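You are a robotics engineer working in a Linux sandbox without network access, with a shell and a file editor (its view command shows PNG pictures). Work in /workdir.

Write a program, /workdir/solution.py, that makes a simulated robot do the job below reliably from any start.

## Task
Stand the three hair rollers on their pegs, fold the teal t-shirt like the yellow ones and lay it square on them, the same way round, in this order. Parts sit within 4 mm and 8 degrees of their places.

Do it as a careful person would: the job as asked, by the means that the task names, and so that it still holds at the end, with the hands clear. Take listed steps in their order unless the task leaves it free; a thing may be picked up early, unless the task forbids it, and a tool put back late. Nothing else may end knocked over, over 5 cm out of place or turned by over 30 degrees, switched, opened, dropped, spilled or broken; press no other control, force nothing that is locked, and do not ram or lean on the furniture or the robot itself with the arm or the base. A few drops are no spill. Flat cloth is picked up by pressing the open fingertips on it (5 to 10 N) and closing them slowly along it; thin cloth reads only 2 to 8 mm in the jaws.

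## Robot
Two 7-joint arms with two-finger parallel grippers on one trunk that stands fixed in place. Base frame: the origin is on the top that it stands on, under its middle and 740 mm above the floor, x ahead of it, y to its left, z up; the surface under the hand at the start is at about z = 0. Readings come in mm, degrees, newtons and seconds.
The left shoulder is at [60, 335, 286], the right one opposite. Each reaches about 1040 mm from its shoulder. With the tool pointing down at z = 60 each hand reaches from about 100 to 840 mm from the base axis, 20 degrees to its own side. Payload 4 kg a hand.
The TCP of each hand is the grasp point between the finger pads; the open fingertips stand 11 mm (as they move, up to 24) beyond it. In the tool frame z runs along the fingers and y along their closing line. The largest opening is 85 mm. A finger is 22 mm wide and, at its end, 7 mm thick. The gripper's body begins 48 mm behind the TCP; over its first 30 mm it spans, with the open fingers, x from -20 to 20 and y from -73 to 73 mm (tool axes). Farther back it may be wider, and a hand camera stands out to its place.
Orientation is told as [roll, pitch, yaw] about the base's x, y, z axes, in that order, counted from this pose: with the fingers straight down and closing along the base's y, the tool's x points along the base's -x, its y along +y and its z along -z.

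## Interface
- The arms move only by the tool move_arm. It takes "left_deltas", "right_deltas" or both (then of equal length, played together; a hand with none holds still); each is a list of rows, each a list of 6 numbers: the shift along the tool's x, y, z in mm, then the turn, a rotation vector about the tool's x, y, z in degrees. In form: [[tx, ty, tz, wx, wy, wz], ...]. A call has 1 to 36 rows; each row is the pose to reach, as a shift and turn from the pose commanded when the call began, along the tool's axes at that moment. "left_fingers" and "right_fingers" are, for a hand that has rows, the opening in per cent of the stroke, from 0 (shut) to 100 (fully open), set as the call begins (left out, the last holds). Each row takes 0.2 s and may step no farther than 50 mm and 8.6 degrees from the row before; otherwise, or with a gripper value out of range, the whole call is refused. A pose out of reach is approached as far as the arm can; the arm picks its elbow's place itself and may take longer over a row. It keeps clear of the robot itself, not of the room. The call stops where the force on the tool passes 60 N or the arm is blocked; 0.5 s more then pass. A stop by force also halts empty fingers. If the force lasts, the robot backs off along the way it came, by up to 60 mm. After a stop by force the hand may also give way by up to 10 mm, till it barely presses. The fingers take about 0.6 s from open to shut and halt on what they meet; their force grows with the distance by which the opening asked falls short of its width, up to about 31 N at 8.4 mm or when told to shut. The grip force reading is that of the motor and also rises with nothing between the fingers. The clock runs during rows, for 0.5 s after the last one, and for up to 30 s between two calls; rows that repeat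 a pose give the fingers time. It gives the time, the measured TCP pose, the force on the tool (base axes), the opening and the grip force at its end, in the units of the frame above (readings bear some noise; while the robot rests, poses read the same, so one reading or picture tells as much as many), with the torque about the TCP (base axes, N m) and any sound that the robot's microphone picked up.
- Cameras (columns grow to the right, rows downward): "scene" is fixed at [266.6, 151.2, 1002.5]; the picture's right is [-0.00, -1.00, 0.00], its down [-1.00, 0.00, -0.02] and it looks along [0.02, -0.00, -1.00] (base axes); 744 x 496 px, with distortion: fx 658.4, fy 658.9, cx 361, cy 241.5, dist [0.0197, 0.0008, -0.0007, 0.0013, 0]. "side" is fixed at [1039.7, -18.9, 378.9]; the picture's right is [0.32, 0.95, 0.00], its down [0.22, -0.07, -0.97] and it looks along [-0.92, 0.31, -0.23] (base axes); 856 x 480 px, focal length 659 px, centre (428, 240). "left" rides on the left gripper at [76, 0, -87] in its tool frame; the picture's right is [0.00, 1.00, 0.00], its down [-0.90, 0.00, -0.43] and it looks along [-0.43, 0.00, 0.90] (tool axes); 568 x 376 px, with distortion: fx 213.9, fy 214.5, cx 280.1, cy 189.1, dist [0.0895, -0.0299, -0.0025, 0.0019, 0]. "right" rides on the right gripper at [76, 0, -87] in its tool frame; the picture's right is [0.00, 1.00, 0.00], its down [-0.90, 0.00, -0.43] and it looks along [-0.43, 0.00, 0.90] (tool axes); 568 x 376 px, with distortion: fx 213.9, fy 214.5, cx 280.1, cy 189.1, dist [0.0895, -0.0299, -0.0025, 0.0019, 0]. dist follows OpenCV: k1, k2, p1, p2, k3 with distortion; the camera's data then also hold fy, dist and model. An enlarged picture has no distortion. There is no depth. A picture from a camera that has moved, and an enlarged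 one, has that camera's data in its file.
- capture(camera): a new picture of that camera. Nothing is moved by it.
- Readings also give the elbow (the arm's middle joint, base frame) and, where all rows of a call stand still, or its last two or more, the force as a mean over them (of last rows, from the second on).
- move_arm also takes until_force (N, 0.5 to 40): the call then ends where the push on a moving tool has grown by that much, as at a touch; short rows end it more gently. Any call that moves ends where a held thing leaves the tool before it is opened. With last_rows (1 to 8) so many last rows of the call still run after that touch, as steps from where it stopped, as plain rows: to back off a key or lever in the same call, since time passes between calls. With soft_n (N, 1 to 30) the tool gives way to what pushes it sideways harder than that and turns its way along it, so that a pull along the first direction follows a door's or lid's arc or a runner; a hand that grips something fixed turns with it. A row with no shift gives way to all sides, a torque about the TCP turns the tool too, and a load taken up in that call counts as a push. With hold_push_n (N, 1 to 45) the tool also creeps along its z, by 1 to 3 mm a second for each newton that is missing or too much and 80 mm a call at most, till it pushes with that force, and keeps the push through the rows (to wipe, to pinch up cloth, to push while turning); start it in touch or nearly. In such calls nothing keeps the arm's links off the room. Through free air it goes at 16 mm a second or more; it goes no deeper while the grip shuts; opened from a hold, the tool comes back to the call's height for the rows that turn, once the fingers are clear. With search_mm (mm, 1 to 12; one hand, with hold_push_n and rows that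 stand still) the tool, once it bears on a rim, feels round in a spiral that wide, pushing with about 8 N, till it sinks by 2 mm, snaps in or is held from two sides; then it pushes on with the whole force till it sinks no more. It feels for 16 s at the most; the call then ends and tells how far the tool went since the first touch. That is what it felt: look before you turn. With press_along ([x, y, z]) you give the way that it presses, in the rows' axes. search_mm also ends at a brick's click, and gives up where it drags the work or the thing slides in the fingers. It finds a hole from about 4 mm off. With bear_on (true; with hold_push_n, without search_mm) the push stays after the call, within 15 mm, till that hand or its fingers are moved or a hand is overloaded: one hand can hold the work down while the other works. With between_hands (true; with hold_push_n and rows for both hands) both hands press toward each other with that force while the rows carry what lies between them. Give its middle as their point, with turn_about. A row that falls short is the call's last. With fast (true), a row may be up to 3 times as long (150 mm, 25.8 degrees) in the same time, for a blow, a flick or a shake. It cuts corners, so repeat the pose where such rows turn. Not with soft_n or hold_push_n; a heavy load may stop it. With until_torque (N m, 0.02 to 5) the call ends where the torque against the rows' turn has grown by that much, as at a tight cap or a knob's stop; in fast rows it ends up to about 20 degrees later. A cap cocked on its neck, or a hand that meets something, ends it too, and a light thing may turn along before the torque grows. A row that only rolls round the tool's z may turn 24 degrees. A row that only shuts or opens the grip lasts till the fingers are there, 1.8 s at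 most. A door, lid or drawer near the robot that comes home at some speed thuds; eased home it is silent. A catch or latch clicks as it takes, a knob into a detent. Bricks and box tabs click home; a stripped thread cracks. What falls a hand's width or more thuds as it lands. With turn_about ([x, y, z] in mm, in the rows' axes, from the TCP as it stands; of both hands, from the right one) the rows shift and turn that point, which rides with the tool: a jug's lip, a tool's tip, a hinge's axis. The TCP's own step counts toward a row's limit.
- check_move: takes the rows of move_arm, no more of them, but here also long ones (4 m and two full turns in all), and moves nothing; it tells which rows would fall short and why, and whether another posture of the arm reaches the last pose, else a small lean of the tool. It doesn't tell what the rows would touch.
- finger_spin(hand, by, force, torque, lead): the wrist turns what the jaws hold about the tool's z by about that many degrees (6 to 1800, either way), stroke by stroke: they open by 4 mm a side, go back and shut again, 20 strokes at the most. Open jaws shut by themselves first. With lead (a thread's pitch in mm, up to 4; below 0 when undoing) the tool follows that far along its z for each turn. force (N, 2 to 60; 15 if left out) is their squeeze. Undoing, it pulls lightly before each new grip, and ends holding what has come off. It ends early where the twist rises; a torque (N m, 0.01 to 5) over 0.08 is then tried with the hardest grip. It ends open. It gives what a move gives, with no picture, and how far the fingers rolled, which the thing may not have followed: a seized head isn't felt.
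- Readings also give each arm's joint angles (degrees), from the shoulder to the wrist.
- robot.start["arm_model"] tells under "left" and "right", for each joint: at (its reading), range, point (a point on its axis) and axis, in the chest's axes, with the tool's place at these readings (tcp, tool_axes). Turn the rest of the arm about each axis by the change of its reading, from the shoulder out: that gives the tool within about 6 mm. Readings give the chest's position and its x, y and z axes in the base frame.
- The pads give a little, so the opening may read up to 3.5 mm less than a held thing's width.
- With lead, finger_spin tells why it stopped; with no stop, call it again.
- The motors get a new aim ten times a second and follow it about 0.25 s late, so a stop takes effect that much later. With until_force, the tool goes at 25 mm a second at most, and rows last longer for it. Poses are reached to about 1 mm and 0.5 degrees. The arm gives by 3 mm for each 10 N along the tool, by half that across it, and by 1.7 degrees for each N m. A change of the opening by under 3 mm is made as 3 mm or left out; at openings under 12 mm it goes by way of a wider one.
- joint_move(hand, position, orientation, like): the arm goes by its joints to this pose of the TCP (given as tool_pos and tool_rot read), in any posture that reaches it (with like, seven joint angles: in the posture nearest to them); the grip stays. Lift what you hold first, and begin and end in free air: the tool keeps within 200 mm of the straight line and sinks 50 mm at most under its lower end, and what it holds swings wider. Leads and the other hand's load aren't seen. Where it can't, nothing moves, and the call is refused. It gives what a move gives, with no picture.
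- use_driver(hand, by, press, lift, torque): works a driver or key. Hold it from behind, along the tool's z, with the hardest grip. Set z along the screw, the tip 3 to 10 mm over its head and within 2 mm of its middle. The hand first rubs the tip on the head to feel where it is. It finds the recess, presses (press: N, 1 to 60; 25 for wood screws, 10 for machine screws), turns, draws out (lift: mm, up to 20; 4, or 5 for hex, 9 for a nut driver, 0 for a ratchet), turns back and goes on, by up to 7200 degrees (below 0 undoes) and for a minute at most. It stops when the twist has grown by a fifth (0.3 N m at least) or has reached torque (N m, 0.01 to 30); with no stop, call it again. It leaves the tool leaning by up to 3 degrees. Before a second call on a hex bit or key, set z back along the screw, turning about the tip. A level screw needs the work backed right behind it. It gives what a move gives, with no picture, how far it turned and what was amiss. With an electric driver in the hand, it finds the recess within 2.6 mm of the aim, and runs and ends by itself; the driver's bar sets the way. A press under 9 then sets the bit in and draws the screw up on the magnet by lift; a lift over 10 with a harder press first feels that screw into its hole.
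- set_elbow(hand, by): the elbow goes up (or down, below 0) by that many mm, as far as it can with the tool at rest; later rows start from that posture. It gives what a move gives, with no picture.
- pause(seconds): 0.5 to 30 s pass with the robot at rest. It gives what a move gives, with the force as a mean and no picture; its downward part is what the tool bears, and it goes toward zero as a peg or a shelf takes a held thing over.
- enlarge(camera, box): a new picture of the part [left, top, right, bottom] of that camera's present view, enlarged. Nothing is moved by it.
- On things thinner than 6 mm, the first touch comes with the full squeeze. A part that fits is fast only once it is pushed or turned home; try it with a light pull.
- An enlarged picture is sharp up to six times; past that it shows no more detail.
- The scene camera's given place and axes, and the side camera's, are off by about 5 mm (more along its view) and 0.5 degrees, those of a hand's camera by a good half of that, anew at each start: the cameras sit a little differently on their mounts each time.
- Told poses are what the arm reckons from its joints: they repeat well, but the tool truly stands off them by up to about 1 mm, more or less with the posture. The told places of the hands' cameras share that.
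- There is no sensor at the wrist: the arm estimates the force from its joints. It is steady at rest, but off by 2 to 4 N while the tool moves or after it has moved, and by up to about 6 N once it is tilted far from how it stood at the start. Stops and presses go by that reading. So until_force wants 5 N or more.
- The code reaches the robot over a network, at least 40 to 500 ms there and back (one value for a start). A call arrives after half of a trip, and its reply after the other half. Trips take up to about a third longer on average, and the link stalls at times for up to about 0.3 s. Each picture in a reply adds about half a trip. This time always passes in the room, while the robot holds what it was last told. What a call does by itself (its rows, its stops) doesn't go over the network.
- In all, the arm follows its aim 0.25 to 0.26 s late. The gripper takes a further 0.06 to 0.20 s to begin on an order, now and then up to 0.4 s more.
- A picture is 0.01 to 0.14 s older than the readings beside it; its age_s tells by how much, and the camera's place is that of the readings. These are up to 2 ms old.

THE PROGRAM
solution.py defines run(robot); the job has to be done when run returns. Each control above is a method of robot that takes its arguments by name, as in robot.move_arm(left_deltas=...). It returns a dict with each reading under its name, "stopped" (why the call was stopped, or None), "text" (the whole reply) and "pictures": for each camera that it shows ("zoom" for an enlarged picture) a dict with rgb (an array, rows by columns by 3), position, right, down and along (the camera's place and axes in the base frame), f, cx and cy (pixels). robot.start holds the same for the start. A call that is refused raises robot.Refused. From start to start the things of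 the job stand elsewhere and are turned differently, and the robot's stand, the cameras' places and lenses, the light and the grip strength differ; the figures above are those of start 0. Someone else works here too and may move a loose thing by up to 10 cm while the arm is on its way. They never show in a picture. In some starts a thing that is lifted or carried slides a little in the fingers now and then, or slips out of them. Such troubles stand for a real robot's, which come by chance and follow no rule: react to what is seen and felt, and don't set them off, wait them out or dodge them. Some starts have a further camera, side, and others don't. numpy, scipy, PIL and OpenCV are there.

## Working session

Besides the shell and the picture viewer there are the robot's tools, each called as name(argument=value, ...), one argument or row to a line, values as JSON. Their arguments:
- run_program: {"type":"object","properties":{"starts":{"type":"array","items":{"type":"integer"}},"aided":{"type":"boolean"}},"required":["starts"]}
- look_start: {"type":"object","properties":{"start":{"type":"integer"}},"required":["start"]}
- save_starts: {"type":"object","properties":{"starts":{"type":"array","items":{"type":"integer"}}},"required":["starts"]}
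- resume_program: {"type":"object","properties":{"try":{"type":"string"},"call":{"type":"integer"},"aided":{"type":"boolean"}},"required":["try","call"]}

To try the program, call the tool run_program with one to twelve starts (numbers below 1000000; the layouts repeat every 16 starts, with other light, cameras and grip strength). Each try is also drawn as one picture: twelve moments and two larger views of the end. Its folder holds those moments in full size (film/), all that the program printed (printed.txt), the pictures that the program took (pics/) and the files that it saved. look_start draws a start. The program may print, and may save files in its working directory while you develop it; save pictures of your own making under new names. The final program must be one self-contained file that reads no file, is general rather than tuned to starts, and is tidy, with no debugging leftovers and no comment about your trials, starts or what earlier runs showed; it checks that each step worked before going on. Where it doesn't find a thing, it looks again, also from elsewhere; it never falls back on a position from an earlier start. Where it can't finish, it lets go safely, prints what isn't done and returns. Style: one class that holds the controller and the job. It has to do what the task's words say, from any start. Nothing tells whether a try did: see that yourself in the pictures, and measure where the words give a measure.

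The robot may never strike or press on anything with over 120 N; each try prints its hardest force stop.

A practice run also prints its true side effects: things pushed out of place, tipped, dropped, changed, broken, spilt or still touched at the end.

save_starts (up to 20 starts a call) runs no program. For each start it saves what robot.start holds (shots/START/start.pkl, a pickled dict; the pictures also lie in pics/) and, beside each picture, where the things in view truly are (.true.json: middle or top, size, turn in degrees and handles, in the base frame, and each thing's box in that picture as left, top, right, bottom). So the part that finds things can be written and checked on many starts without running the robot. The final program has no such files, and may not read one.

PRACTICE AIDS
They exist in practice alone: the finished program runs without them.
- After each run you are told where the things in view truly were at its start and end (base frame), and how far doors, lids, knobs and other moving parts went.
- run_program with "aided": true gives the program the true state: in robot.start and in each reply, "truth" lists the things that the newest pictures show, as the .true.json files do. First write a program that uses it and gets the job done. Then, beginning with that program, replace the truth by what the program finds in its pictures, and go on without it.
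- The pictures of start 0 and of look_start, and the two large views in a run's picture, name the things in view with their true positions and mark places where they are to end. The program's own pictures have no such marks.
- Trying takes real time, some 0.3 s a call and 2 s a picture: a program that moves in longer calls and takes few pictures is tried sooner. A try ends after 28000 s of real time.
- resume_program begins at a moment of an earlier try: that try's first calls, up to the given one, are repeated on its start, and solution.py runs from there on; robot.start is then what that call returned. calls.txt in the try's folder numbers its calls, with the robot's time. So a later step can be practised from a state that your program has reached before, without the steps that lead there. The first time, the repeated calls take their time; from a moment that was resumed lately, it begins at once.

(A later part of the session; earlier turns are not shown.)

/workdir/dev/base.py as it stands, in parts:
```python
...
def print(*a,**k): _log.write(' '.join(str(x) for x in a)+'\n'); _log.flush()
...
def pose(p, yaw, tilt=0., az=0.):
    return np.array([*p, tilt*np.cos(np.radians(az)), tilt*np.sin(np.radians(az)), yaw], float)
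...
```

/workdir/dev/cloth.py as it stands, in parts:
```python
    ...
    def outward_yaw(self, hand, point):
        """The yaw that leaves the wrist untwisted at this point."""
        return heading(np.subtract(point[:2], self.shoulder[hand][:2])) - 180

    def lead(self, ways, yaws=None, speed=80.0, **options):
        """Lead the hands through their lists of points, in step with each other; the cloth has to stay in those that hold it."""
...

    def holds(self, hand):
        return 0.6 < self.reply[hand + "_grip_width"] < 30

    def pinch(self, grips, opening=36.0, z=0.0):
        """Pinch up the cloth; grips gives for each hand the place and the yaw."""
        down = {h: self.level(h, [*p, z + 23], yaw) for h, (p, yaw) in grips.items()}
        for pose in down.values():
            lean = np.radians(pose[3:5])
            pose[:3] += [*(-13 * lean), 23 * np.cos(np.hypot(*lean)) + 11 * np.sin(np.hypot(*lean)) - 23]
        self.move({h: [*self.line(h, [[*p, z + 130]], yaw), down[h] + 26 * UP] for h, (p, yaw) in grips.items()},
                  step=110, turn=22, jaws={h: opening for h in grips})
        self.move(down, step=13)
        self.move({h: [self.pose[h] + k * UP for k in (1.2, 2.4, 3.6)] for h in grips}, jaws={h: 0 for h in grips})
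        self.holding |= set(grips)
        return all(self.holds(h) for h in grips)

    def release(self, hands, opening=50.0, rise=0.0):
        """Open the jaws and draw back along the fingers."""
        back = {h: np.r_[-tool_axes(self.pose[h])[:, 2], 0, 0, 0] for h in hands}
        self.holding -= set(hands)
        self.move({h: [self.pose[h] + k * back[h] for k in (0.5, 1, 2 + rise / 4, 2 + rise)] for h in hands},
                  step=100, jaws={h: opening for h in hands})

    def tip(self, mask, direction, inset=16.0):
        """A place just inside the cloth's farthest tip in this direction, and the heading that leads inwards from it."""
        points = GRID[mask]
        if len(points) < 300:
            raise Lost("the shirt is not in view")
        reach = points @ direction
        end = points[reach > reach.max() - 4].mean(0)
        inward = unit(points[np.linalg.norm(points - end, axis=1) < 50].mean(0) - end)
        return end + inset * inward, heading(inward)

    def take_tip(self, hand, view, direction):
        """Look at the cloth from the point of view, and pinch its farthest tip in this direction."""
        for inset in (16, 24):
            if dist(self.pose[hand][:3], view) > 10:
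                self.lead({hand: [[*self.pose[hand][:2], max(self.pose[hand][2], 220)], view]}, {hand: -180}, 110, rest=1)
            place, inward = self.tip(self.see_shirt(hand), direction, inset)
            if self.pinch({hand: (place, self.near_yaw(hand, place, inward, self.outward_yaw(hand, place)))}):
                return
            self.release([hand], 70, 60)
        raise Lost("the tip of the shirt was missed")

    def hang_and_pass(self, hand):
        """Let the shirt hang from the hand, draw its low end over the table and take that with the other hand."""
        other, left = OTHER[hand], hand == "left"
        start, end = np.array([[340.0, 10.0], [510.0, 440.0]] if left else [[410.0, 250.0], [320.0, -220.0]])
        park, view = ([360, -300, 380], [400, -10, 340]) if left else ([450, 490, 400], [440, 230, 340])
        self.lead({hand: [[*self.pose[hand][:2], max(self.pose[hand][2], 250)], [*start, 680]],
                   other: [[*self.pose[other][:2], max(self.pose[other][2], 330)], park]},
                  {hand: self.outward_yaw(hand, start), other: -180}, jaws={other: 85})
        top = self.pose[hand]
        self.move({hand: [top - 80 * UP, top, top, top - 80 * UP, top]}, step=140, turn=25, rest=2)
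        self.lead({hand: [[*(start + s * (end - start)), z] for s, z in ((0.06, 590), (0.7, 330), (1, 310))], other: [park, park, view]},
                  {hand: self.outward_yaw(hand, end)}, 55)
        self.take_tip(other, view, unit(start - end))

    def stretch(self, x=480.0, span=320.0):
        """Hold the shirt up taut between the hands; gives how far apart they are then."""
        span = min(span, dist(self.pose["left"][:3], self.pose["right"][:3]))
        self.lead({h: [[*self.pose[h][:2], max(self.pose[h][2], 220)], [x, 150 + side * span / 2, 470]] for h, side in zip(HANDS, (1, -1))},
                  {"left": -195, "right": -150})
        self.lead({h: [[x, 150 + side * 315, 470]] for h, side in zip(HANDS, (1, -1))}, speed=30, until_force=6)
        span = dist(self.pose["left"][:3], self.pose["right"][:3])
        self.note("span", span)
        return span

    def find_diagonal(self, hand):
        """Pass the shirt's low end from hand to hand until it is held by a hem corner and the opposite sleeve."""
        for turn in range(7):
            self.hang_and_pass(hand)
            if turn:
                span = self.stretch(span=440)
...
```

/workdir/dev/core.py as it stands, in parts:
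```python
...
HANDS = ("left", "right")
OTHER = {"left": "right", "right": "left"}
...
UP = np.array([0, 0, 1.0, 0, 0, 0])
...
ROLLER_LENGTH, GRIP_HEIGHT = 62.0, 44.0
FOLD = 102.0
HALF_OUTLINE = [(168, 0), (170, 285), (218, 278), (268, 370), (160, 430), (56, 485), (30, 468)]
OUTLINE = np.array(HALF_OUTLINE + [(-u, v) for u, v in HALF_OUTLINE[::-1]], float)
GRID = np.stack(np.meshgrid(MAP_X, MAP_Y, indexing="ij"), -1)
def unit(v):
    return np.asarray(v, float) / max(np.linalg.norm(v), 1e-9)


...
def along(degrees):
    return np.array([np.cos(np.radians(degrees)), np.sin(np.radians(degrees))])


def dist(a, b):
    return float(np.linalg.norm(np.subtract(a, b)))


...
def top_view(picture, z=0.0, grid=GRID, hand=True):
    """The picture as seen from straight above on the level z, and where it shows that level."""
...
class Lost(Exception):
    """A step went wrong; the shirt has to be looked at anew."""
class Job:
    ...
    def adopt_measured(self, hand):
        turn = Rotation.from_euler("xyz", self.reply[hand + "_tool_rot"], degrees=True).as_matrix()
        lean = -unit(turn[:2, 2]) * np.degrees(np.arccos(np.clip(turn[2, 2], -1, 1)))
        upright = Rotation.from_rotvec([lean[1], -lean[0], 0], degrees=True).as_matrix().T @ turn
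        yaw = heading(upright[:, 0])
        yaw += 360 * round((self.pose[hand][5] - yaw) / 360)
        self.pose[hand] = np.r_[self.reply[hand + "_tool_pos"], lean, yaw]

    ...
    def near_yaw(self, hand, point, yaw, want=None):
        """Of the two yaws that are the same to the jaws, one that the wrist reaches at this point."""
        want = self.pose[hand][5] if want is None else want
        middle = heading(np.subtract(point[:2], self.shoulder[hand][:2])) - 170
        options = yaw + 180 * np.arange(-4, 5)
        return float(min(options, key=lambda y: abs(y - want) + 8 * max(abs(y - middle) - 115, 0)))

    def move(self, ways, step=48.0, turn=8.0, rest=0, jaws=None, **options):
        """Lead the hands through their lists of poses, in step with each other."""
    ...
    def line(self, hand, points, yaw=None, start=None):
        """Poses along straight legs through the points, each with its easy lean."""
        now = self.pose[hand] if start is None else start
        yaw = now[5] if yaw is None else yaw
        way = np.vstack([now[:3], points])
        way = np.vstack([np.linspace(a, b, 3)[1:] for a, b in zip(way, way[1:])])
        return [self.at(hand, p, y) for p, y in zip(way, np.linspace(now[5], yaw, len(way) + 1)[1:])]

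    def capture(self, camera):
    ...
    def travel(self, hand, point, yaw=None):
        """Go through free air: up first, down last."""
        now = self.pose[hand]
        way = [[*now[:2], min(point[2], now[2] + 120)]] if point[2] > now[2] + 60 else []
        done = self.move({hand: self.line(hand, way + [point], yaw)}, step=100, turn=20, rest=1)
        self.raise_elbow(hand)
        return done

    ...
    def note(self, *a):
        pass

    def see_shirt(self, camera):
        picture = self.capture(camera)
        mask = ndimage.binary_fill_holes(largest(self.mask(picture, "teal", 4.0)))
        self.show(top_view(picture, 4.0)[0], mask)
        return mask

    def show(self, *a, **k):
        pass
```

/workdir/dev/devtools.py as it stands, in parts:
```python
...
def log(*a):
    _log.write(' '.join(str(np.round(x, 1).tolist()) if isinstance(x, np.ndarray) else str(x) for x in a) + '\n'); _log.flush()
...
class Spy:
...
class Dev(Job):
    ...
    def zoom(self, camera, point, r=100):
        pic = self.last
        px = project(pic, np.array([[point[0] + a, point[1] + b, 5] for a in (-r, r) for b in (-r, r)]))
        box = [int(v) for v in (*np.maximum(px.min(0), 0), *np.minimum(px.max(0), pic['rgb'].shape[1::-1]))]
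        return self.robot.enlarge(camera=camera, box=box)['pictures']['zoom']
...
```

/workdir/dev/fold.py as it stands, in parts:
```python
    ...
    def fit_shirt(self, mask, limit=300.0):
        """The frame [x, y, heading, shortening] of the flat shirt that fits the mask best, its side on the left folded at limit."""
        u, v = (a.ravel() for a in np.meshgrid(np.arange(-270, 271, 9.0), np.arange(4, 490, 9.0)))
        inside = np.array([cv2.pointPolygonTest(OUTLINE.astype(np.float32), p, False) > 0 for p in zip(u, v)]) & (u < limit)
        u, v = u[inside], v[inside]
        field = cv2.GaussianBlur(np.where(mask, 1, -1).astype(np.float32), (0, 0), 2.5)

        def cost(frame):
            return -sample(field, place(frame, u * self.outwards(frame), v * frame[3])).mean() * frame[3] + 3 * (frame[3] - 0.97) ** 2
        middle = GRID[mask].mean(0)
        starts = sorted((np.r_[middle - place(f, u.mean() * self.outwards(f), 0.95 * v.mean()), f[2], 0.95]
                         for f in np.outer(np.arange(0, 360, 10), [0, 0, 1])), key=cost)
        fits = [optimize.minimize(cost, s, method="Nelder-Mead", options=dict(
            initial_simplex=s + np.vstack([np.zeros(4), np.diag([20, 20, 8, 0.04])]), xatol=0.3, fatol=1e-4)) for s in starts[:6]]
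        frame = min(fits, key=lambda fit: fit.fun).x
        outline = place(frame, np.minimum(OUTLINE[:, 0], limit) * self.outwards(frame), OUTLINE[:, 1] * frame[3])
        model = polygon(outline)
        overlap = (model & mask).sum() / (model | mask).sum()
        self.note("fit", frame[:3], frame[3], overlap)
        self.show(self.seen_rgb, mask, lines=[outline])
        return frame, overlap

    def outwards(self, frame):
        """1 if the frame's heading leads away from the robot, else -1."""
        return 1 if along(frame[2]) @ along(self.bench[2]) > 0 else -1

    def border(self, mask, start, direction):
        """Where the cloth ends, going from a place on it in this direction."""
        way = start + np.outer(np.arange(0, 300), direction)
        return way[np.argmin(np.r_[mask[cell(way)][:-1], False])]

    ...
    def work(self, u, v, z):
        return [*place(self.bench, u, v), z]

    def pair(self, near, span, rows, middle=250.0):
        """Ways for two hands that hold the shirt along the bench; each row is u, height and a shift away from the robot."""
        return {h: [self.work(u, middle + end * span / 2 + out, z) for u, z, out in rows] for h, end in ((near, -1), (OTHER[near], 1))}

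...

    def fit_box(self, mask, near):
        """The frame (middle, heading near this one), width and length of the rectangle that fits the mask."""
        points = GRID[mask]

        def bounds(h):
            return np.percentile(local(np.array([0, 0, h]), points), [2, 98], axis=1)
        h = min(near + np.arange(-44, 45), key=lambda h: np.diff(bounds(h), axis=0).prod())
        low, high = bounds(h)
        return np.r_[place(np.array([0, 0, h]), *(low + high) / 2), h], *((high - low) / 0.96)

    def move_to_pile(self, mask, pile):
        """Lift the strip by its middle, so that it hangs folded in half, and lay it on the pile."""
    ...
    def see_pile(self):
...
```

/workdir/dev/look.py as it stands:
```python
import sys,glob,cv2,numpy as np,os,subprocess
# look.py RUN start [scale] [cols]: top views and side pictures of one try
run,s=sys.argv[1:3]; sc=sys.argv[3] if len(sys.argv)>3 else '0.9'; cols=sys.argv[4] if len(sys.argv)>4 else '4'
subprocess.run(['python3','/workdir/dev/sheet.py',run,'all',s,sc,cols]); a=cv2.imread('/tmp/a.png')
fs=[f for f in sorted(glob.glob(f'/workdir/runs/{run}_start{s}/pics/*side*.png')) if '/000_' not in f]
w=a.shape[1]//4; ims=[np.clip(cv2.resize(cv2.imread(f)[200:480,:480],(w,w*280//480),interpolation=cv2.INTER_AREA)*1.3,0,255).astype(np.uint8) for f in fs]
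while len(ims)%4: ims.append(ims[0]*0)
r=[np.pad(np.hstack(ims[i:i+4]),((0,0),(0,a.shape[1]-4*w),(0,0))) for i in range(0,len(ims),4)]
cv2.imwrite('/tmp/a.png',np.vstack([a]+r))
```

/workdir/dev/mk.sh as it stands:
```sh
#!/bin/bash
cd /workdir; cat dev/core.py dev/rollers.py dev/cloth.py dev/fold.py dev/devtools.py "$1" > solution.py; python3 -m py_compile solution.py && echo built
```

View /workdir/runs/019_start0/film.png

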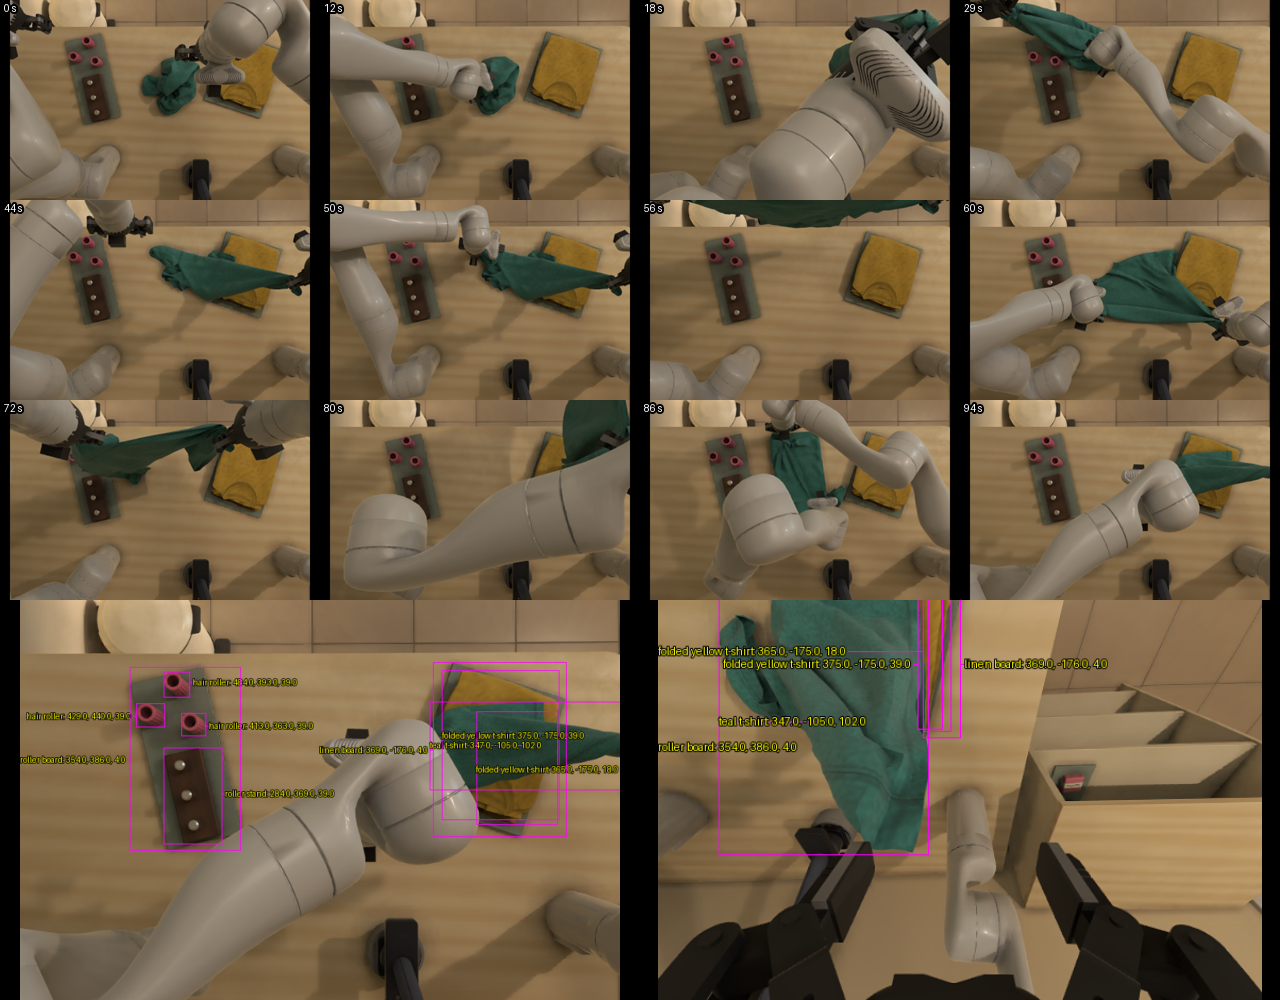

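```bash
cd /workdir; python3 - <<'E'
import re
s=open('dev/cloth.py').read()
s=s.replace('''        end = points[reach > reach.max() - 4].mean(0)
''','''        end = points[(reach > reach.max() - 4) & (np.linalg.norm(points - points[reach.argmax()], axis=1) < 20)].mean(0)
''')
s=s.replace('''    def holds(self, hand):
        return 0.6 < self.reply[hand + "_grip_width"] < 30
''','''    def holds(self, hand, least=0.6):
        return least < self.reply[hand + "_grip_width"] < 30
''')
s=s.replace('''        self.holding |= set(grips)
        return all(self.holds(h) for h in grips)
''','''        self.holding |= set(grips)
        return all(self.holds(h, 2.2) for h in grips)
''')
a=s.index('    def take_tip'); 
s=s[:a]+'''    def take_tip(self, hand, view, direction):
        """Look at the cloth from the point of view, and pinch its farthest tip in this direction."""
        for inset in (16, 22, 30):
            if dist(self.pose[hand][:3], view) > 10:
                self.lead({hand: [[*self.pose[hand][:2], max(self.pose[hand][2], 220)], view]}, {hand: -180}, 110, rest=1)
            place, inward = self.tip(self.see_shirt(hand), direction, inset)
            if self.pinch({hand: (place, self.near_yaw(hand, place, inward, self.outward_yaw(hand, place)))}):
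                return
            self.release([hand], 70, 60)
        raise Lost("the tip of the shirt was missed")

    def put_down(self):
        """Lower what the hands still hold onto the middle of the bench and let it go."""
        self.holding = set(filter(self.holds, self.holding))
        self.move({h: self.pose[h] for h in HANDS}, rest=2, jaws={h: 85 for h in HANDS if h not in self.holding})
        if len(self.holding) == 2:
            self.move({h: self.line(h, [[*self.pose[h][:2], max(self.pose[h][2], 300)], [430, y, 420]], -180) for h, y in zip(HANDS, (280, 20))})
            self.release(["left"], 85)
        for hand in list(self.holding):
            other = OTHER[hand]
            self.travel(other, PARK[other], -180)
            self.move({hand: self.line(hand, [[*self.pose[hand][:2], max(self.pose[hand][2], 300)], self.work(0, 280, 620), self.work(0, 260, 110)], -180)})
            self.release([hand], 85, 90)

    # ---- cloth: unfolding

    def hang_and_pass(self, hand):
        """Let the shirt hang from the hand, draw its low end over the table and take that with the other hand."""
        other, left = OTHER[hand], hand == "left"
        start, end = np.array([[340.0, 10.0], [510.0, 440.0]] if left else [[410.0, 250.0], [320.0, -220.0]])
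        view = [400, -10, 340] if left else [440, 230, 340]
        self.lead({hand: [[*self.pose[hand][:2], max(self.pose[hand][2], 250)], [*start, 680]],
                   other: [[*self.pose[other][:2], max(self.pose[other][2], 330)], PARK[other]]},
                  {hand: self.outward_yaw(hand, start), other: -180}, jaws={other: 85})
        top = self.pose[hand]
        self.move({hand: [top - 80 * UP, top, top, top - 80 * UP, top]}, step=140, turn=25, rest=2)
        self.lead({hand: [[*(start + s * (end - start)), z] for s, z in ((0.06, 590), (0.7, 330), (1, 310))], other: [PARK[other], PARK[other], view]},
                  {hand: self.outward_yaw(hand, end)}, 55)
        self.take_tip(other, view, unit(start - end))

    def stretch(self, x, span):
        """Hold the shirt up taut between the hands; gives how far apart they are then."""
        span = min(span, dist(self.pose["left"][:3], self.pose["right"][:3]))
        self.lead({h: [[*self.pose[h][:2], max(self.pose[h][2], 220)], [x, 150 + side * span / 2, 470]] for h, side in zip(HANDS, (1, -1))},
                  {"left": -195, "right": -150})
        self.lead({h: [[x, 150 + side * 315, 470]] for h, side in zip(HANDS, (1, -1))}, speed=30, until_force=6)
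        span = dist(self.pose["left"][:3], self.pose["right"][:3])
        self.note("span", span)
        return span

    def take_sleeve(self, span):
        """Draw the shirt, held by its diagonal, onto the table, and move the right hand to the tip that trails: a sleeve."""
        self.lead({"left": [[500, 138 + span / 2, 400], [350, 325, 220], [220, 250, 110]],
                   "right": [[500, 162 - span / 2, 400], [350, -170, 230], [185, -205, 130]]}, speed=45)
        self.release(["right"], 70)
        self.lead({"left": [[220, 240, 190]], "right": [[*self.pose["right"][:2], 230]]})
        self.take_tip("right", [480, 60, 380], along(0))

    def lay_open(self, span):
        """Draw the shirt, held by a hem corner and the sleeve of that side, onto the bench from the right."""
        hem = 462.0
        sleeve = hem - np.sqrt((span - 28) ** 2 - 100 ** 2)
        ways = {"right": [self.work(u, sleeve + out, z) for u, z, out in
                          ((-300, 560, 30), (-260, 520, 30), (-60, 370, 15), (140, 250, 0), (130, 175, 0), (70, 130, 0), (-25, 42, 0))],
                "left": [self.work(u, hem + out, z) for u, z, out in
                         ((-300, 460, 30), (-260, 420, 30), (-60, 270, 15), (140, 150, 0), (130, 80, 0), (100, 70, 0), (60, 38, 0))]}
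        self.lead({h: way[:1] for h, way in ways.items()}, {h: self.outward_yaw(h, way[0]) * 0.5 - 90 for h, way in ways.items()}, 60, rest=2)
        self.capture("side")
        self.lay({h: way[1:] for h, way in ways.items()}, {h: -175 for h in HANDS}, 40)

    def lay(self, ways, yaws=None, speed=36):
        """Lead both hands down to the table and let the cloth go there."""
        if not self.lead(ways, yaws, speed, rest=1):
            raise Lost("the hands did not get down to the table")
        self.release(HANDS, 40, 90)

    def unfold(self, mask):
        """Pass the shirt's low end from hand to hand until the span tells a hem corner and its sleeve; then lay it open."""
        points = GRID[mask]
        middle = points.mean(0)
        place, inward = self.tip(mask, unit(points[np.linalg.norm(points - middle, axis=1).argmax()] - middle), 20)
        hand = "right"
        self.lead({"left": [PARK["left"]]}, speed=110)
        self.pinch({hand: (place, self.near_yaw(hand, place, inward, self.outward_yaw(hand, place)))})
        self.hang_and_pass(hand)
        for _ in range(7):
            self.lead({"left": [[450, 300, 400]], "right": [[420, 40, 400]]})
            self.release([hand], 70)
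            hand = OTHER[hand]
            self.hang_and_pass(hand)
            span = self.stretch(480, 440)
            if span > 540:
                self.take_sleeve(span)
                span, hand = self.stretch(400, 300), "left"
                if 345 < span < 420:
                    return self.lay_open(span)
        raise Lost("the shirt's corners were not found")
'''
open('dev/cloth.py','w').write(s)
s=open('dev/core.py').read()
s=s.replace('FOLD = 102.0\n','FOLD = 102.0\nPARK = {"left": [450, 490, 400], "right": [360, -300, 380]}\n')
open('dev/core.py','w').write(s)
s=open('dev/fold.py').read()
a=s.index('    def pair('); b=s.index('    def fit_box')
s=s[:a]+'''    def pair(self, span, rows):
        """Ways for the hands that hold the shirt along the bench; each row is u, height and a shift away from the robot."""
        return {h: [self.work(u, 250 + end * span / 2 + out, z) for u, z, out in rows] for h, end in zip(HANDS, (1, -1))}

    def lift_side(self, mask, frame):
        """Lift the shirt by both ends of the fold line on the right, and draw that taut; gives its length."""
        axis = along(frame[2])
        hem = self.border(mask, place(frame, FOLD, 150), -axis) + 20 * axis
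        top = self.border(mask, place(frame, FOLD, 300), axis) - 22 * axis
        self.note("grips", top, hem)
        if not self.pinch({"right": (top, frame[2] - 360), "left": (hem, frame[2] - 360)}, 32):
            self.release(HANDS, 50, 90)
            raise Lost("the shirt's edge was missed")
        ways = self.pair(dist(top, hem), [(-100, 430, 50)])
        self.lead({"right": [[*top, 150], *ways["right"]], "left": [[*hem, 150], *ways["left"]]}, {h: self.bench[2] - 180 for h in HANDS}, 60)
        self.lead(self.pair(500, [(-100, 430, 50)]), speed=20, until_force=5)
        span = dist(self.pose["left"][:3], self.pose["right"][:3])
        self.note("span", span)
        return span - 8

    def turn_over(self, span):
        """Draw the shirt, which hangs between the hands, onto the table from the right."""
        self.lead(self.pair(span, [(-310, 440, 30)]), speed=55, rest=3)
        self.lay(self.pair(span, [(-270, 400, 25), (-110, 235, 15), (60, 70, 3), (FOLD - 6, 34, 0)]))

    def lay_strip(self, span):
        """Draw the far side of the hanging shirt onto the table and lay the middle back over it, with the near side under."""
        self.lead(self.pair(span, [(-200, 440, 35)]), speed=55, rest=3)
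        self.lead(self.pair(span, [(-160, 400, 35), (30, 285, 35), (FOLD + 35, 220, 35)]), speed=30, rest=2)
        self.lay(self.pair(span, [(FOLD - 20, 215, 32), (30, 185, 30), (-50, 110, 28), (-FOLD + 12, 40, 28)]), speed=26)

'''+s[b:]
s=s.replace('''place(frame, u * self.outwards(frame), v * frame[3])''','''place(frame, u * self.outwards(frame), v * frame[3])''')
s=s.replace('''        frame = min(fits, key=lambda fit: fit.fun).x
''','''        frame = min(fits, key=lambda fit: fit.fun).x
        frame[2] %= 360
''')
s+='''
    def do_shirt(self):
        strip = False
        for _ in range(14):
            try:
                mask = self.survey()
                if strip:
                    strip = False
                    self.show(self.seen_rgb, mask)
                    self.capture("side")
                    self.move_to_pile(mask, self.see_pile())
                    return
                frame, overlap = self.fit_shirt(mask, FOLD)
                if overlap < 0.66 or self.outwards(frame) > 0:
                    self.unfold(mask)
                elif overlap > 0.89 and self.front_up(frame):
                    self.lay_strip(self.lift_side(mask, frame))
                    strip = True
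                else:
                    self.turn_over(self.lift_side(mask, frame))
            except Lost as trouble:
                self.note("LOST", trouble)
                self.put_down()
        raise RuntimeError("the shirt is not folded")
'''
open('dev/fold.py','w').write(s)
E
cat > dev/x5.py <<'E'

L, R = HANDS
class Dev2(Dev):
    steps = 0
    def survey(self, *a):
        self.steps += 1
        if self.steps > 7 or self.reply['time'] > 330: raise RuntimeError('dev limit')
        return super().survey(*a)
    def fit_shirt(self, *a):
        f, q = super().fit_shirt(*a)
        if q > 0.66:
            tr = self.robot.truth; h1, h2 = np.array(tr['own_corners'][:2]); n = np.array(tr['neck'])
            self.face = float(np.cross(h2 - h1, n - (h1 + h2) / 2)[2]) > 0
            try:
                z = self.zoom(L, place(f, 0, 430 * f[3])); pickle.dump((z, f, self.face, q), open('z%02d.pkl' % self.k, 'wb'))
            except Exception as e: log('zoom', e)
            log('FRONT', self.face)
        return f, q
    def front_up(self, f): return self.face
def run(robot):
    j = Dev2(Spy(robot))
    for h in HANDS: j.pose[h][5] = -180 if j.reply['time'] > 0 else 0; j.adopt_measured(h)
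    try:
        j.do_shirt()
        j.lead({"left": [[*j.pose["left"][:2], 330], [400, 300, 380]], "right": [[*j.pose["right"][:2], 330], [370, -220, 380]]}, {h: -180 for h in HANDS}, 110, rest=1)
        p = j.capture(R); j.show(top_view(p, 60)[0]); j.capture('side'); log('END', j.robot.truth)
    except RuntimeError as e:
        log('FAILED', e); print(e)
E
python3 -c "
import numpy as np
h1,h2,n=np.array([[561,6,2],[522,216,8],[90,81,4]]); print(np.cross(h2-h1,n-(h1+h2)/2))"; dev/mk.sh dev/x5.py
```

```text
[-3.0000e+01 -2.7480e+03  9.5985e+04]
built
```

run_program(
  starts=[0,1,3,7],
  aided=true,
)

```text
start 0: the program ran to its end; ended at 486 s after 214 calls; force stops 0; side effects: none; picture: runs/020_start0/film.png
truly, at the start (base frame, mm): roller stand middle [284.0, 369.0, 39.0], turned 103.0 degrees; hair roller middle [413.0, 363.0, 39.0], turned 103.0 degrees; hair roller middle [429.0, 440.0, 39.0], turned 103.0 degrees; hair roller middle [484.0, 393.0, 39.0], turned 103.0 degrees; teal t-shirt middle [335.0, 81.0, 35.0], its own corners (two of the hem, then the upper outer ends) [[360.0, 21.0, 1.0], [313.0, 72.0, 1.0], [347.0, 187.0, 2.0], [375.0, 105.0, 1.0]], the middle of its top edge [356.0, 96.0, 78.0], 17% lying open; roller board middle [354.0, 386.0, 4.0], turned 103.0 degrees; folded yellow t-shirt middle [375.0, -175.0, 39.0], turned 73.0 degrees; folded yellow t-shirt middle [365.0, -175.0, 18.0], turned 70.0 degrees; linen board middle [369.0, -176.0, 4.0], turned 72.0 degrees
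truly, at the end (base frame, mm): roller stand middle [284.0, 369.0, 39.0], turned 103.0 degrees; hair roller middle [411.0, 394.0, 22.0], turned -179.0 degrees; hair roller middle [431.0, 446.0, 39.0], turned 102.0 degrees; hair roller middle [485.0, 395.0, 39.0], turned 104.0 degrees; teal t-shirt middle [360.0, 111.0, 36.0], its own corners (two of the hem, then the upper outer ends) [[347.0, 145.0, 75.0], [346.0, 156.0, 73.0], [422.0, 142.0, 1.0], [345.0, 159.0, 17.0]], the middle of its top edge [315.0, 59.0, 2.0], 15% lying open; folded yellow t-shirt middle [375.0, -175.0, 39.0], turned 73.0 degrees; folded yellow t-shirt middle [365.0, -175.0, 18.0], turned 70.0 degrees; linen board middle [369.0, -176.0, 4.0], turned 72.0 degrees; roller board middle [354.0, 386.0, 4.0], turned 103.0 degrees
dev limit

start 1: the program ran to its end; ended at 373 s after 173 calls; force stops 0; side effects: none; picture: runs/020_start1/film.png
truly, at the start (base frame, mm): roller stand middle [256.0, 392.0, 39.0], turned 95.0 degrees; hair roller middle [383.0, 367.0, 39.0], turned 95.0 degrees; hair roller middle [410.0, 441.0, 39.0], turned 95.0 degrees; hair roller middle [458.0, 387.0, 39.0], turned 95.0 degrees; teal t-shirt middle [318.0, 93.0, 36.0], its own corners (two of the hem, then the upper outer ends) [[391.0, 89.0, 3.0], [306.0, 72.0, 20.0], [303.0, 194.0, 1.0], [372.0, 16.0, 1.0]], the middle of its top edge [225.0, 141.0, 3.0], 16% lying open; roller board middle [328.0, 398.0, 4.0], turned 95.0 degrees; folded yellow t-shirt middle [334.0, -246.0, 39.0], turned 99.0 degrees; folded yellow t-shirt middle [322.0, -259.0, 18.0], turned 97.0 degrees
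truly, at the end (base frame, mm): roller stand middle [256.0, 392.0, 39.0], turned 95.0 degrees; hair roller middle [383.0, 367.0, 39.0], turned 95.0 degrees; hair roller middle [410.0, 441.0, 39.0], turned 95.0 degrees; hair roller middle [458.0, 387.0, 39.0], turned 95.0 degrees; teal t-shirt middle [313.0, 109.0, 37.0], its own corners (two of the hem, then the upper outer ends) [[375.0, 120.0, 4.0], [320.0, 66.0, 77.0], [380.0, 38.0, 1.0], [339.0, 230.0, 5.0]], the middle of its top edge [331.0, 92.0, 1.0], 16% lying open; roller board middle [328.0, 398.0, 4.0], turned 95.0 degrees; folded yellow t-shirt middle [334.0, -246.0, 39.0], turned 99.0 degrees; folded yellow t-shirt middle [322.0, -259.0, 18.0], turned 97.0 degrees; linen board middle [329.0, -250.0, 4.0], turned 98.0 degrees
dev limit

start 3: the program ran to its end; ended at 192 s after 88 calls; force stops 0; side effects: none; picture: runs/020_start3/film.png
truly, at the start (base frame, mm): roller stand middle [297.0, 423.0, 39.0], turned 93.0 degrees; hair roller middle [423.0, 396.0, 39.0], turned 93.0 degrees; hair roller middle [452.0, 468.0, 39.0], turned 93.0 degrees; hair roller middle [498.0, 413.0, 39.0], turned 93.0 degrees; teal t-shirt middle [309.0, 119.0, 35.0], its own corners (two of the hem, then the upper outer ends) [[284.0, 179.0, 1.0], [331.0, 128.0, 1.0], [297.0, 13.0, 2.0], [269.0, 94.0, 1.0]], the middle of its top edge [288.0, 104.0, 78.0], 17% lying open; roller board middle [369.0, 427.0, 4.0], turned 93.0 degrees; folded yellow t-shirt middle [337.0, -259.0, 39.0], turned 79.0 degrees
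truly, at the end (base frame, mm): roller stand middle [297.0, 423.0, 39.0], turned 93.0 degrees; hair roller middle [423.0, 396.0, 39.0], turned 93.0 degrees; hair roller middle [452.0, 468.0, 39.0], turned 93.0 degrees; hair roller middle [498.0, 413.0, 39.0], turned 93.0 degrees; teal t-shirt middle [338.0, -259.0, 63.0], its own corners (two of the hem, then the upper outer ends) [[224.0, -360.0, 39.0], [287.0, -162.0, 67.0], [290.0, -225.0, 59.0], [290.0, -245.0, 55.0]], the middle of its top edge [219.0, -225.0, 48.0], 31% lying open; folded yellow t-shirt middle [337.0, -259.0, 39.0], turned 79.0 degrees; folded yellow t-shirt middle [327.0, -255.0, 18.0], turned 76.0 degrees; linen board middle [331.0, -260.0, 4.0], turned 78.0 degrees; roller board middle [369.0, 427.0, 4.0], turned 93.0 degrees

start 7: the program ran to its end; ended at 493 s after 232 calls; force stops 0; side effects: none; picture: runs/020_start7/film.png
truly, at the start (base frame, mm): roller stand middle [276.0, 382.0, 39.0], turned 98.0 degrees; hair roller middle [404.0, 364.0, 39.0], turned 98.0 degrees; hair roller middle [427.0, 439.0, 39.0], turned 98.0 degrees; hair roller middle [477.0, 388.0, 39.0], turned 98.0 degrees; teal t-shirt middle [326.0, 107.0, 36.0], its own corners (two of the hem, then the upper outer ends) [[253.0, 111.0, 3.0], [338.0, 128.0, 20.0], [342.0, 6.0, 1.0], [272.0, 184.0, 1.0]], the middle of its top edge [419.0, 59.0, 3.0], 17% lying open; folded yellow t-shirt middle [377.0, -179.0, 39.0], turned 108.0 degrees; folded yellow t-shirt middle [367.0, -192.0, 18.0], turned 105.0 degrees; linen board middle [372.0, -183.0, 4.0], turned 106.0 degrees; roller board middle [348.0, 392.0, 4.0], turned 98.0 degrees
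truly, at the end (base frame, mm): roller stand middle [276.0, 382.0, 39.0], turned 98.0 degrees; hair roller middle [404.0, 364.0, 39.0], turned 98.0 degrees; hair roller middle [427.0, 439.0, 39.0], turned 98.0 degrees; hair roller middle [477.0, 388.0, 39.0], turned 98.0 degrees; teal t-shirt middle [332.0, 114.0, 11.0], its own corners (two of the hem, then the upper outer ends) [[549.0, 196.0, 9.0], [532.0, 73.0, 3.0], [311.0, -83.0, 17.0], [227.0, 29.0, 5.0]], the middle of its top edge [142.0, 109.0, 3.0], 51% lying open; roller board middle [348.0, 392.0, 4.0], turned 98.0 degrees; linen board middle [382.0, -166.0, 4.0], turned 106.0 degrees; folded yellow t-shirt middle [342.0, -225.0, 39.0], turned 91.0 degrees; folded yellow t-shirt middle [357.0, -213.0, 18.0], turned 99.0 degrees
dev limit
```

```bash
cd /workdir; for s in 0 1 3 7; do echo "== $s"; grep -v "^#\|^view" runs/020_start$s/log.txt | cut -c1-100 | tr '\n' ';'; echo; grep -c "out of reach" runs/020_start$s/log.txt; done; grep -h "out of reach" runs/020_start*/log.txt | cut -c1-330 | head -20
```

```text
== 0
fit [161.8, -10.0, 38.6] 0.8 0.26;span 564.9;HELD l=hem1(32) r=slv?1(32);span 369.21;HELD l=hem1(32) r=slv?2(33);fit [511.7, 283.8, 211.7] 0.87 0.68;FRONT False;grips [251.5, 2.9] [542.4, 182.8];span 433.27;fit [108.6, 88.5, 10.0] 0.9 0.65;span 532.5;HELD l=neck(31) r=hem2(97);LOST the shirt slipped out;fit [618.3, 97.2, 179.8] 0.81 0.23;span 531.8;HELD l=hem1(98) r=neck(34);span 546.4;HELD l=hem1(95) r=neck(33);span 292.28;HELD l=hem1(94) r=hem2(136);span 470.51;HELD l=slv?1(27) r=hem2(140);span 507.6;HELD l=slv?1(27) r=hem1(109);span 503.7;HELD l=slv?1(39) r=hem1(112);span 462.3;HELD l=slv?1(40) r=hem1(104);span 512.8;HELD l=slv?1(31) r=hem1(98);LOST the shirt's corners were not found;FAILED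 dev limit;
3
== 1
fit [531.6, -1.3, 143.2] 0.81 0.25;span 579.6;HELD l=hem1(22) r=slv?1(32);span 335.6;HELD l=hem1(22) r=slv?2(26);span 563.6;HELD l=hem2(26) r=slv?2(28);span 370.2;HELD l=hem2(26) r=slv?1(30);fit [523.6, 241.0, 200.7] 0.9 0.73;FRONT True;grips [201.3, 10.2] [537.2, 137.1];span 427.65;fit [526.5, 124.8, 184.4] 0.96 0.89;FRONT False;grips [110.6, -9.7] [507.5, 21.0];span 459.38;fit [535.1, 199.6, 193.3] 0.95 0.74;FRONT True;grips [168.3, 8.0] [538.1, 95.5];span 431.48;fit [514.6, 161.4, 193.7] 0.94 0.92;FRONT False;grips [138.3, -35.1] [512.4, 56.0];LOST the shirt slipped out;fit [164.7, 66.9, 30.4] 0.8 0.21;span 548.61;HELD l=slv?2(20) r=slv?1(31);span 411.4;HELD l=slv?2(20) r=hem2(80);LOST the hands did not get down to the table;FAILED dev limit;
3
== 3
fit [531.0, 14.7, 148.8] 0.81 0.28;span 583.7;HELD l=hem1(31) r=slv?1(24);span 359.11;HELD l=hem1(30) r=slv?2(34);fit [559.6, 155.2, 188.3] 0.85 0.76;FRONT False;grips [227.9, 3.9] [531.7, 48.1];span 442.66;fit [525.2, 123.7, 186.2] 0.96 0.9;FRONT True;grips [112.8, -24.0] [519.4, 20.5];span 453.95;pile [336.0, -254.6, -13.0] 198.64 221.11;strip [345.5, 98.3, 7.0] 222.49 458.18 -233.06;END {'name': 'teal t-shirt', 'centre': [338.0, -259.0, 63.0], 'corners': [[472.0, -174.0, 68.0], [23;
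0
== 7
fit [144.0, 158.7, 358.1] 0.8 0.25;span 577.7;HELD l=slv?2(26) r=hem2(39);span 534.4;HELD l=slv?2(27) r=slv?1(42);span 549.7;HELD l=slv?2(19) r=slv?1(43);span 598.9;HELD l=slv?2(19) r=hem2(19);span 581.5;HELD l=slv?2(25) r=hem2(19);span 533.0;HELD l=slv?2(25) r=slv?1(29);span 592.7;HELD l=hem1(24) r=slv?1(29);span 392.5;HELD l=hem1(24) r=slv?2(32);fit [545.6, 219.4, 198.3] 0.88 0.7;FRONT False;grips [225.5, 5.9] [456.1, 82.3];span 307.94;fit [549.1, 116.1, 188.8] 0.91 0.83;FRONT True;grips [176.3, -44.7] [549.9, 13.1];LOST the shirt's edge was missed;fit [553.3, 114.2, 188.2] 0.92 0.85;FRONT True;grips [171.9, -43.8] [551.9, 10.9];LOST the shirt slipped out;fit [563.1, 257.0, 213.9] 0.8 0.24;span 483.8;HELD l=hem1(31) r=neck(40);span 519.5;HELD l=hem1(32) r=neck(39);span 520.4;HELD l=hem1(42) r=neck(70);span 558.1;HELD l=hem1(31) r=neck(95);span 383.3;HELD l=hem1(29) r=slv?2(29);FAILED dev limit;
0
#95 set_ n=0 t=208.6 dt=2.3 real=32 L 449,489,399 F1,0,-0 w85.3 E145,409 J-40,16,-25,72,7,93,16  left hand out of reach, approached as far as the arm can: row 1
#145 move n=8 t=322.7 dt=2.0 real=12 L 220,242,212 F3,0,-1 w2.7 E127,360 J-18,11,-53,123,7,70,-25 R 371,151,140 F-0,0,1 w2.7 E259,-109 J49,45,-16,72,13,65,-47  right hand out of reach, approached as far as the arm can: row 3 (row 3: the arm would meet the other arm; short by 29.0 mm and 1.0 degrees)
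#212 set_ n=0 t=477.9 dt=1.9 real=22 L 448,493,402 F1,1,-1 w85.3 E202,297 J-173,-19,-131,71,-14,96,39  left hand out of reach, approached as far as the arm can: row 1
#123 set_ n=0 t=253.8 dt=1.4 real=15 L 449,489,399 F1,1,-0 w85.3 E140,433 J-49,19,-40,72,12,94,11  left hand out of reach, approached as far as the arm can: row 1
#166 move n=25 t=356.1 dt=5.5 real=32 L 542,139,230 F0,1,0 w2.8 E245,182 J-146,-34,-153,77,-16,73,5 R 179,79,339 F0,-0,0 w2.8 E169,-234 J44,21,-43,81,14,84,-74  right hand out of reach, approached as far as the arm can: row 12 (row 12: the arm would meet the other arm; short by 18.0 mm and 0.0 degrees)
#171 set_ n=0 t=365.3 dt=1.0 real=4 L 449,488,402 F0,2,2 w85.3 E197,299 J-174,-19,-133,71,-14,95,38  left hand out of reach, approached as far as the arm can: row 1
```

```bash
cd /workdir; python3 dev/look.py 020 3 0.8 4
```

```text
(no output)
```

View /tmp/a.png

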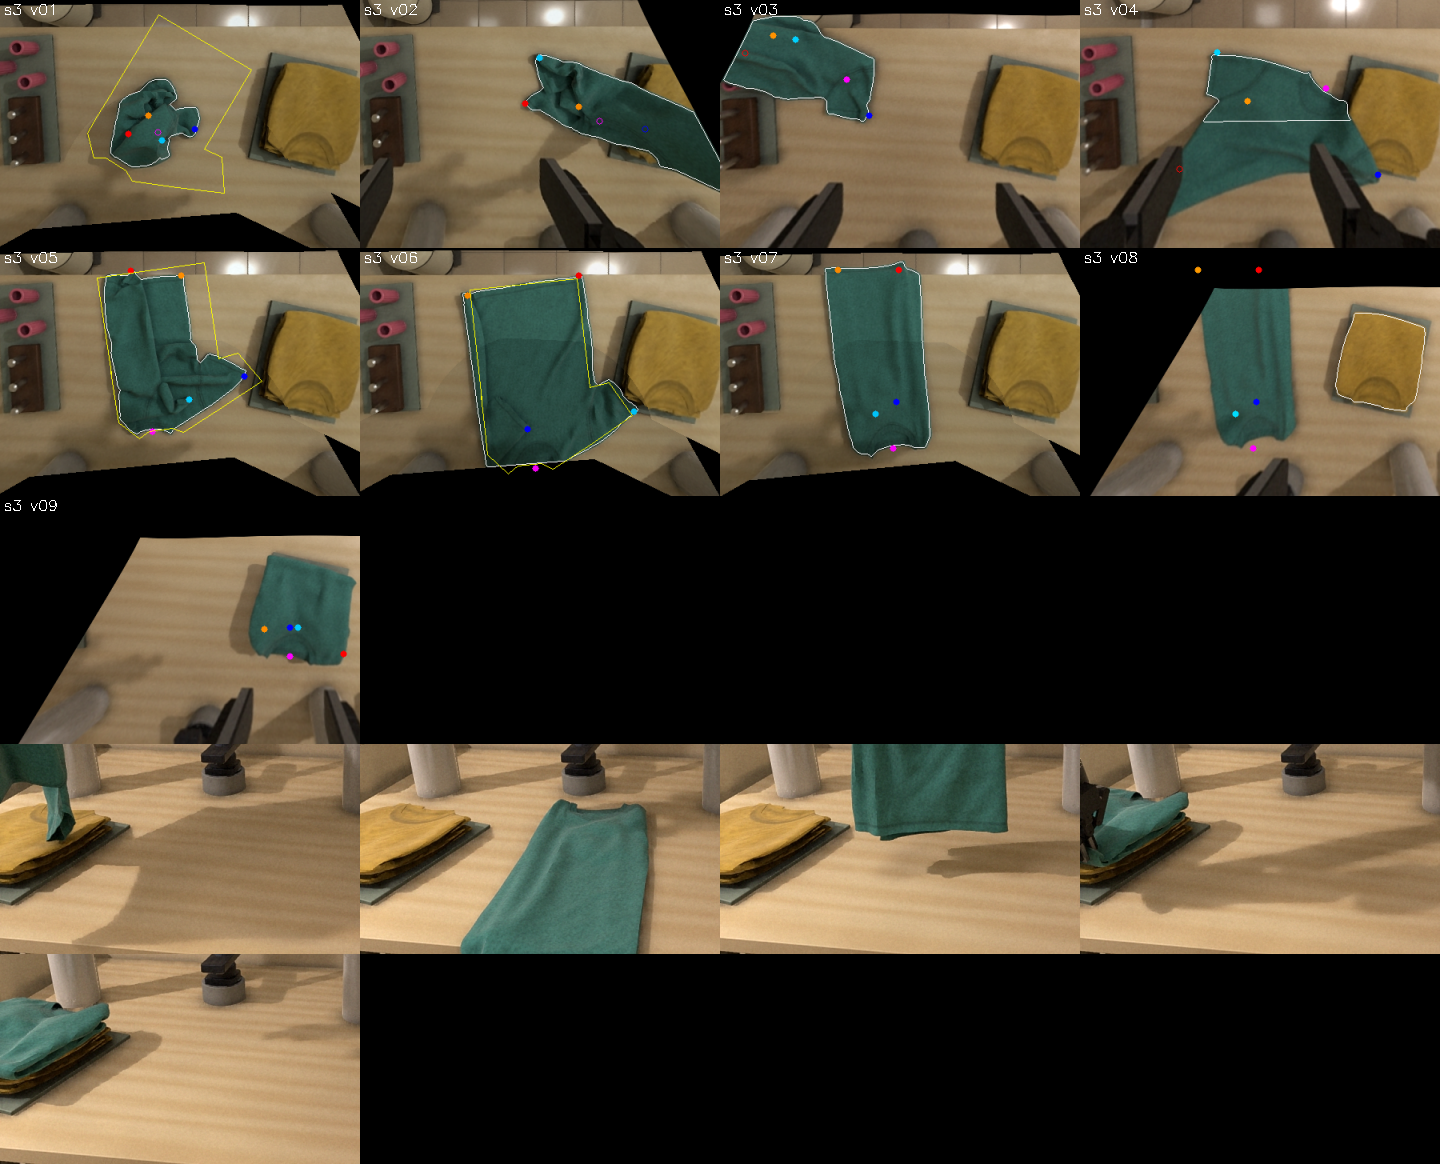

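```bash
cd /workdir; for s in 0 1 7; do python3 dev/sheet.py 020 all $s 0.62 6; cp /tmp/a.png /tmp/s$s.png; done; python3 -c "
import cv2,numpy as np
a=[cv2.imread('/tmp/s%d.png'%s) for s in (0,1,7)]; print([x.shape for x in a])
cv2.imwrite('/tmp/a.png',np.vstack([a[0][:384],a[1][:576],a[2][:768]]))"
```

```text
[(768, 1674, 3), (576, 1674, 3), (768, 1674, 3)]
```

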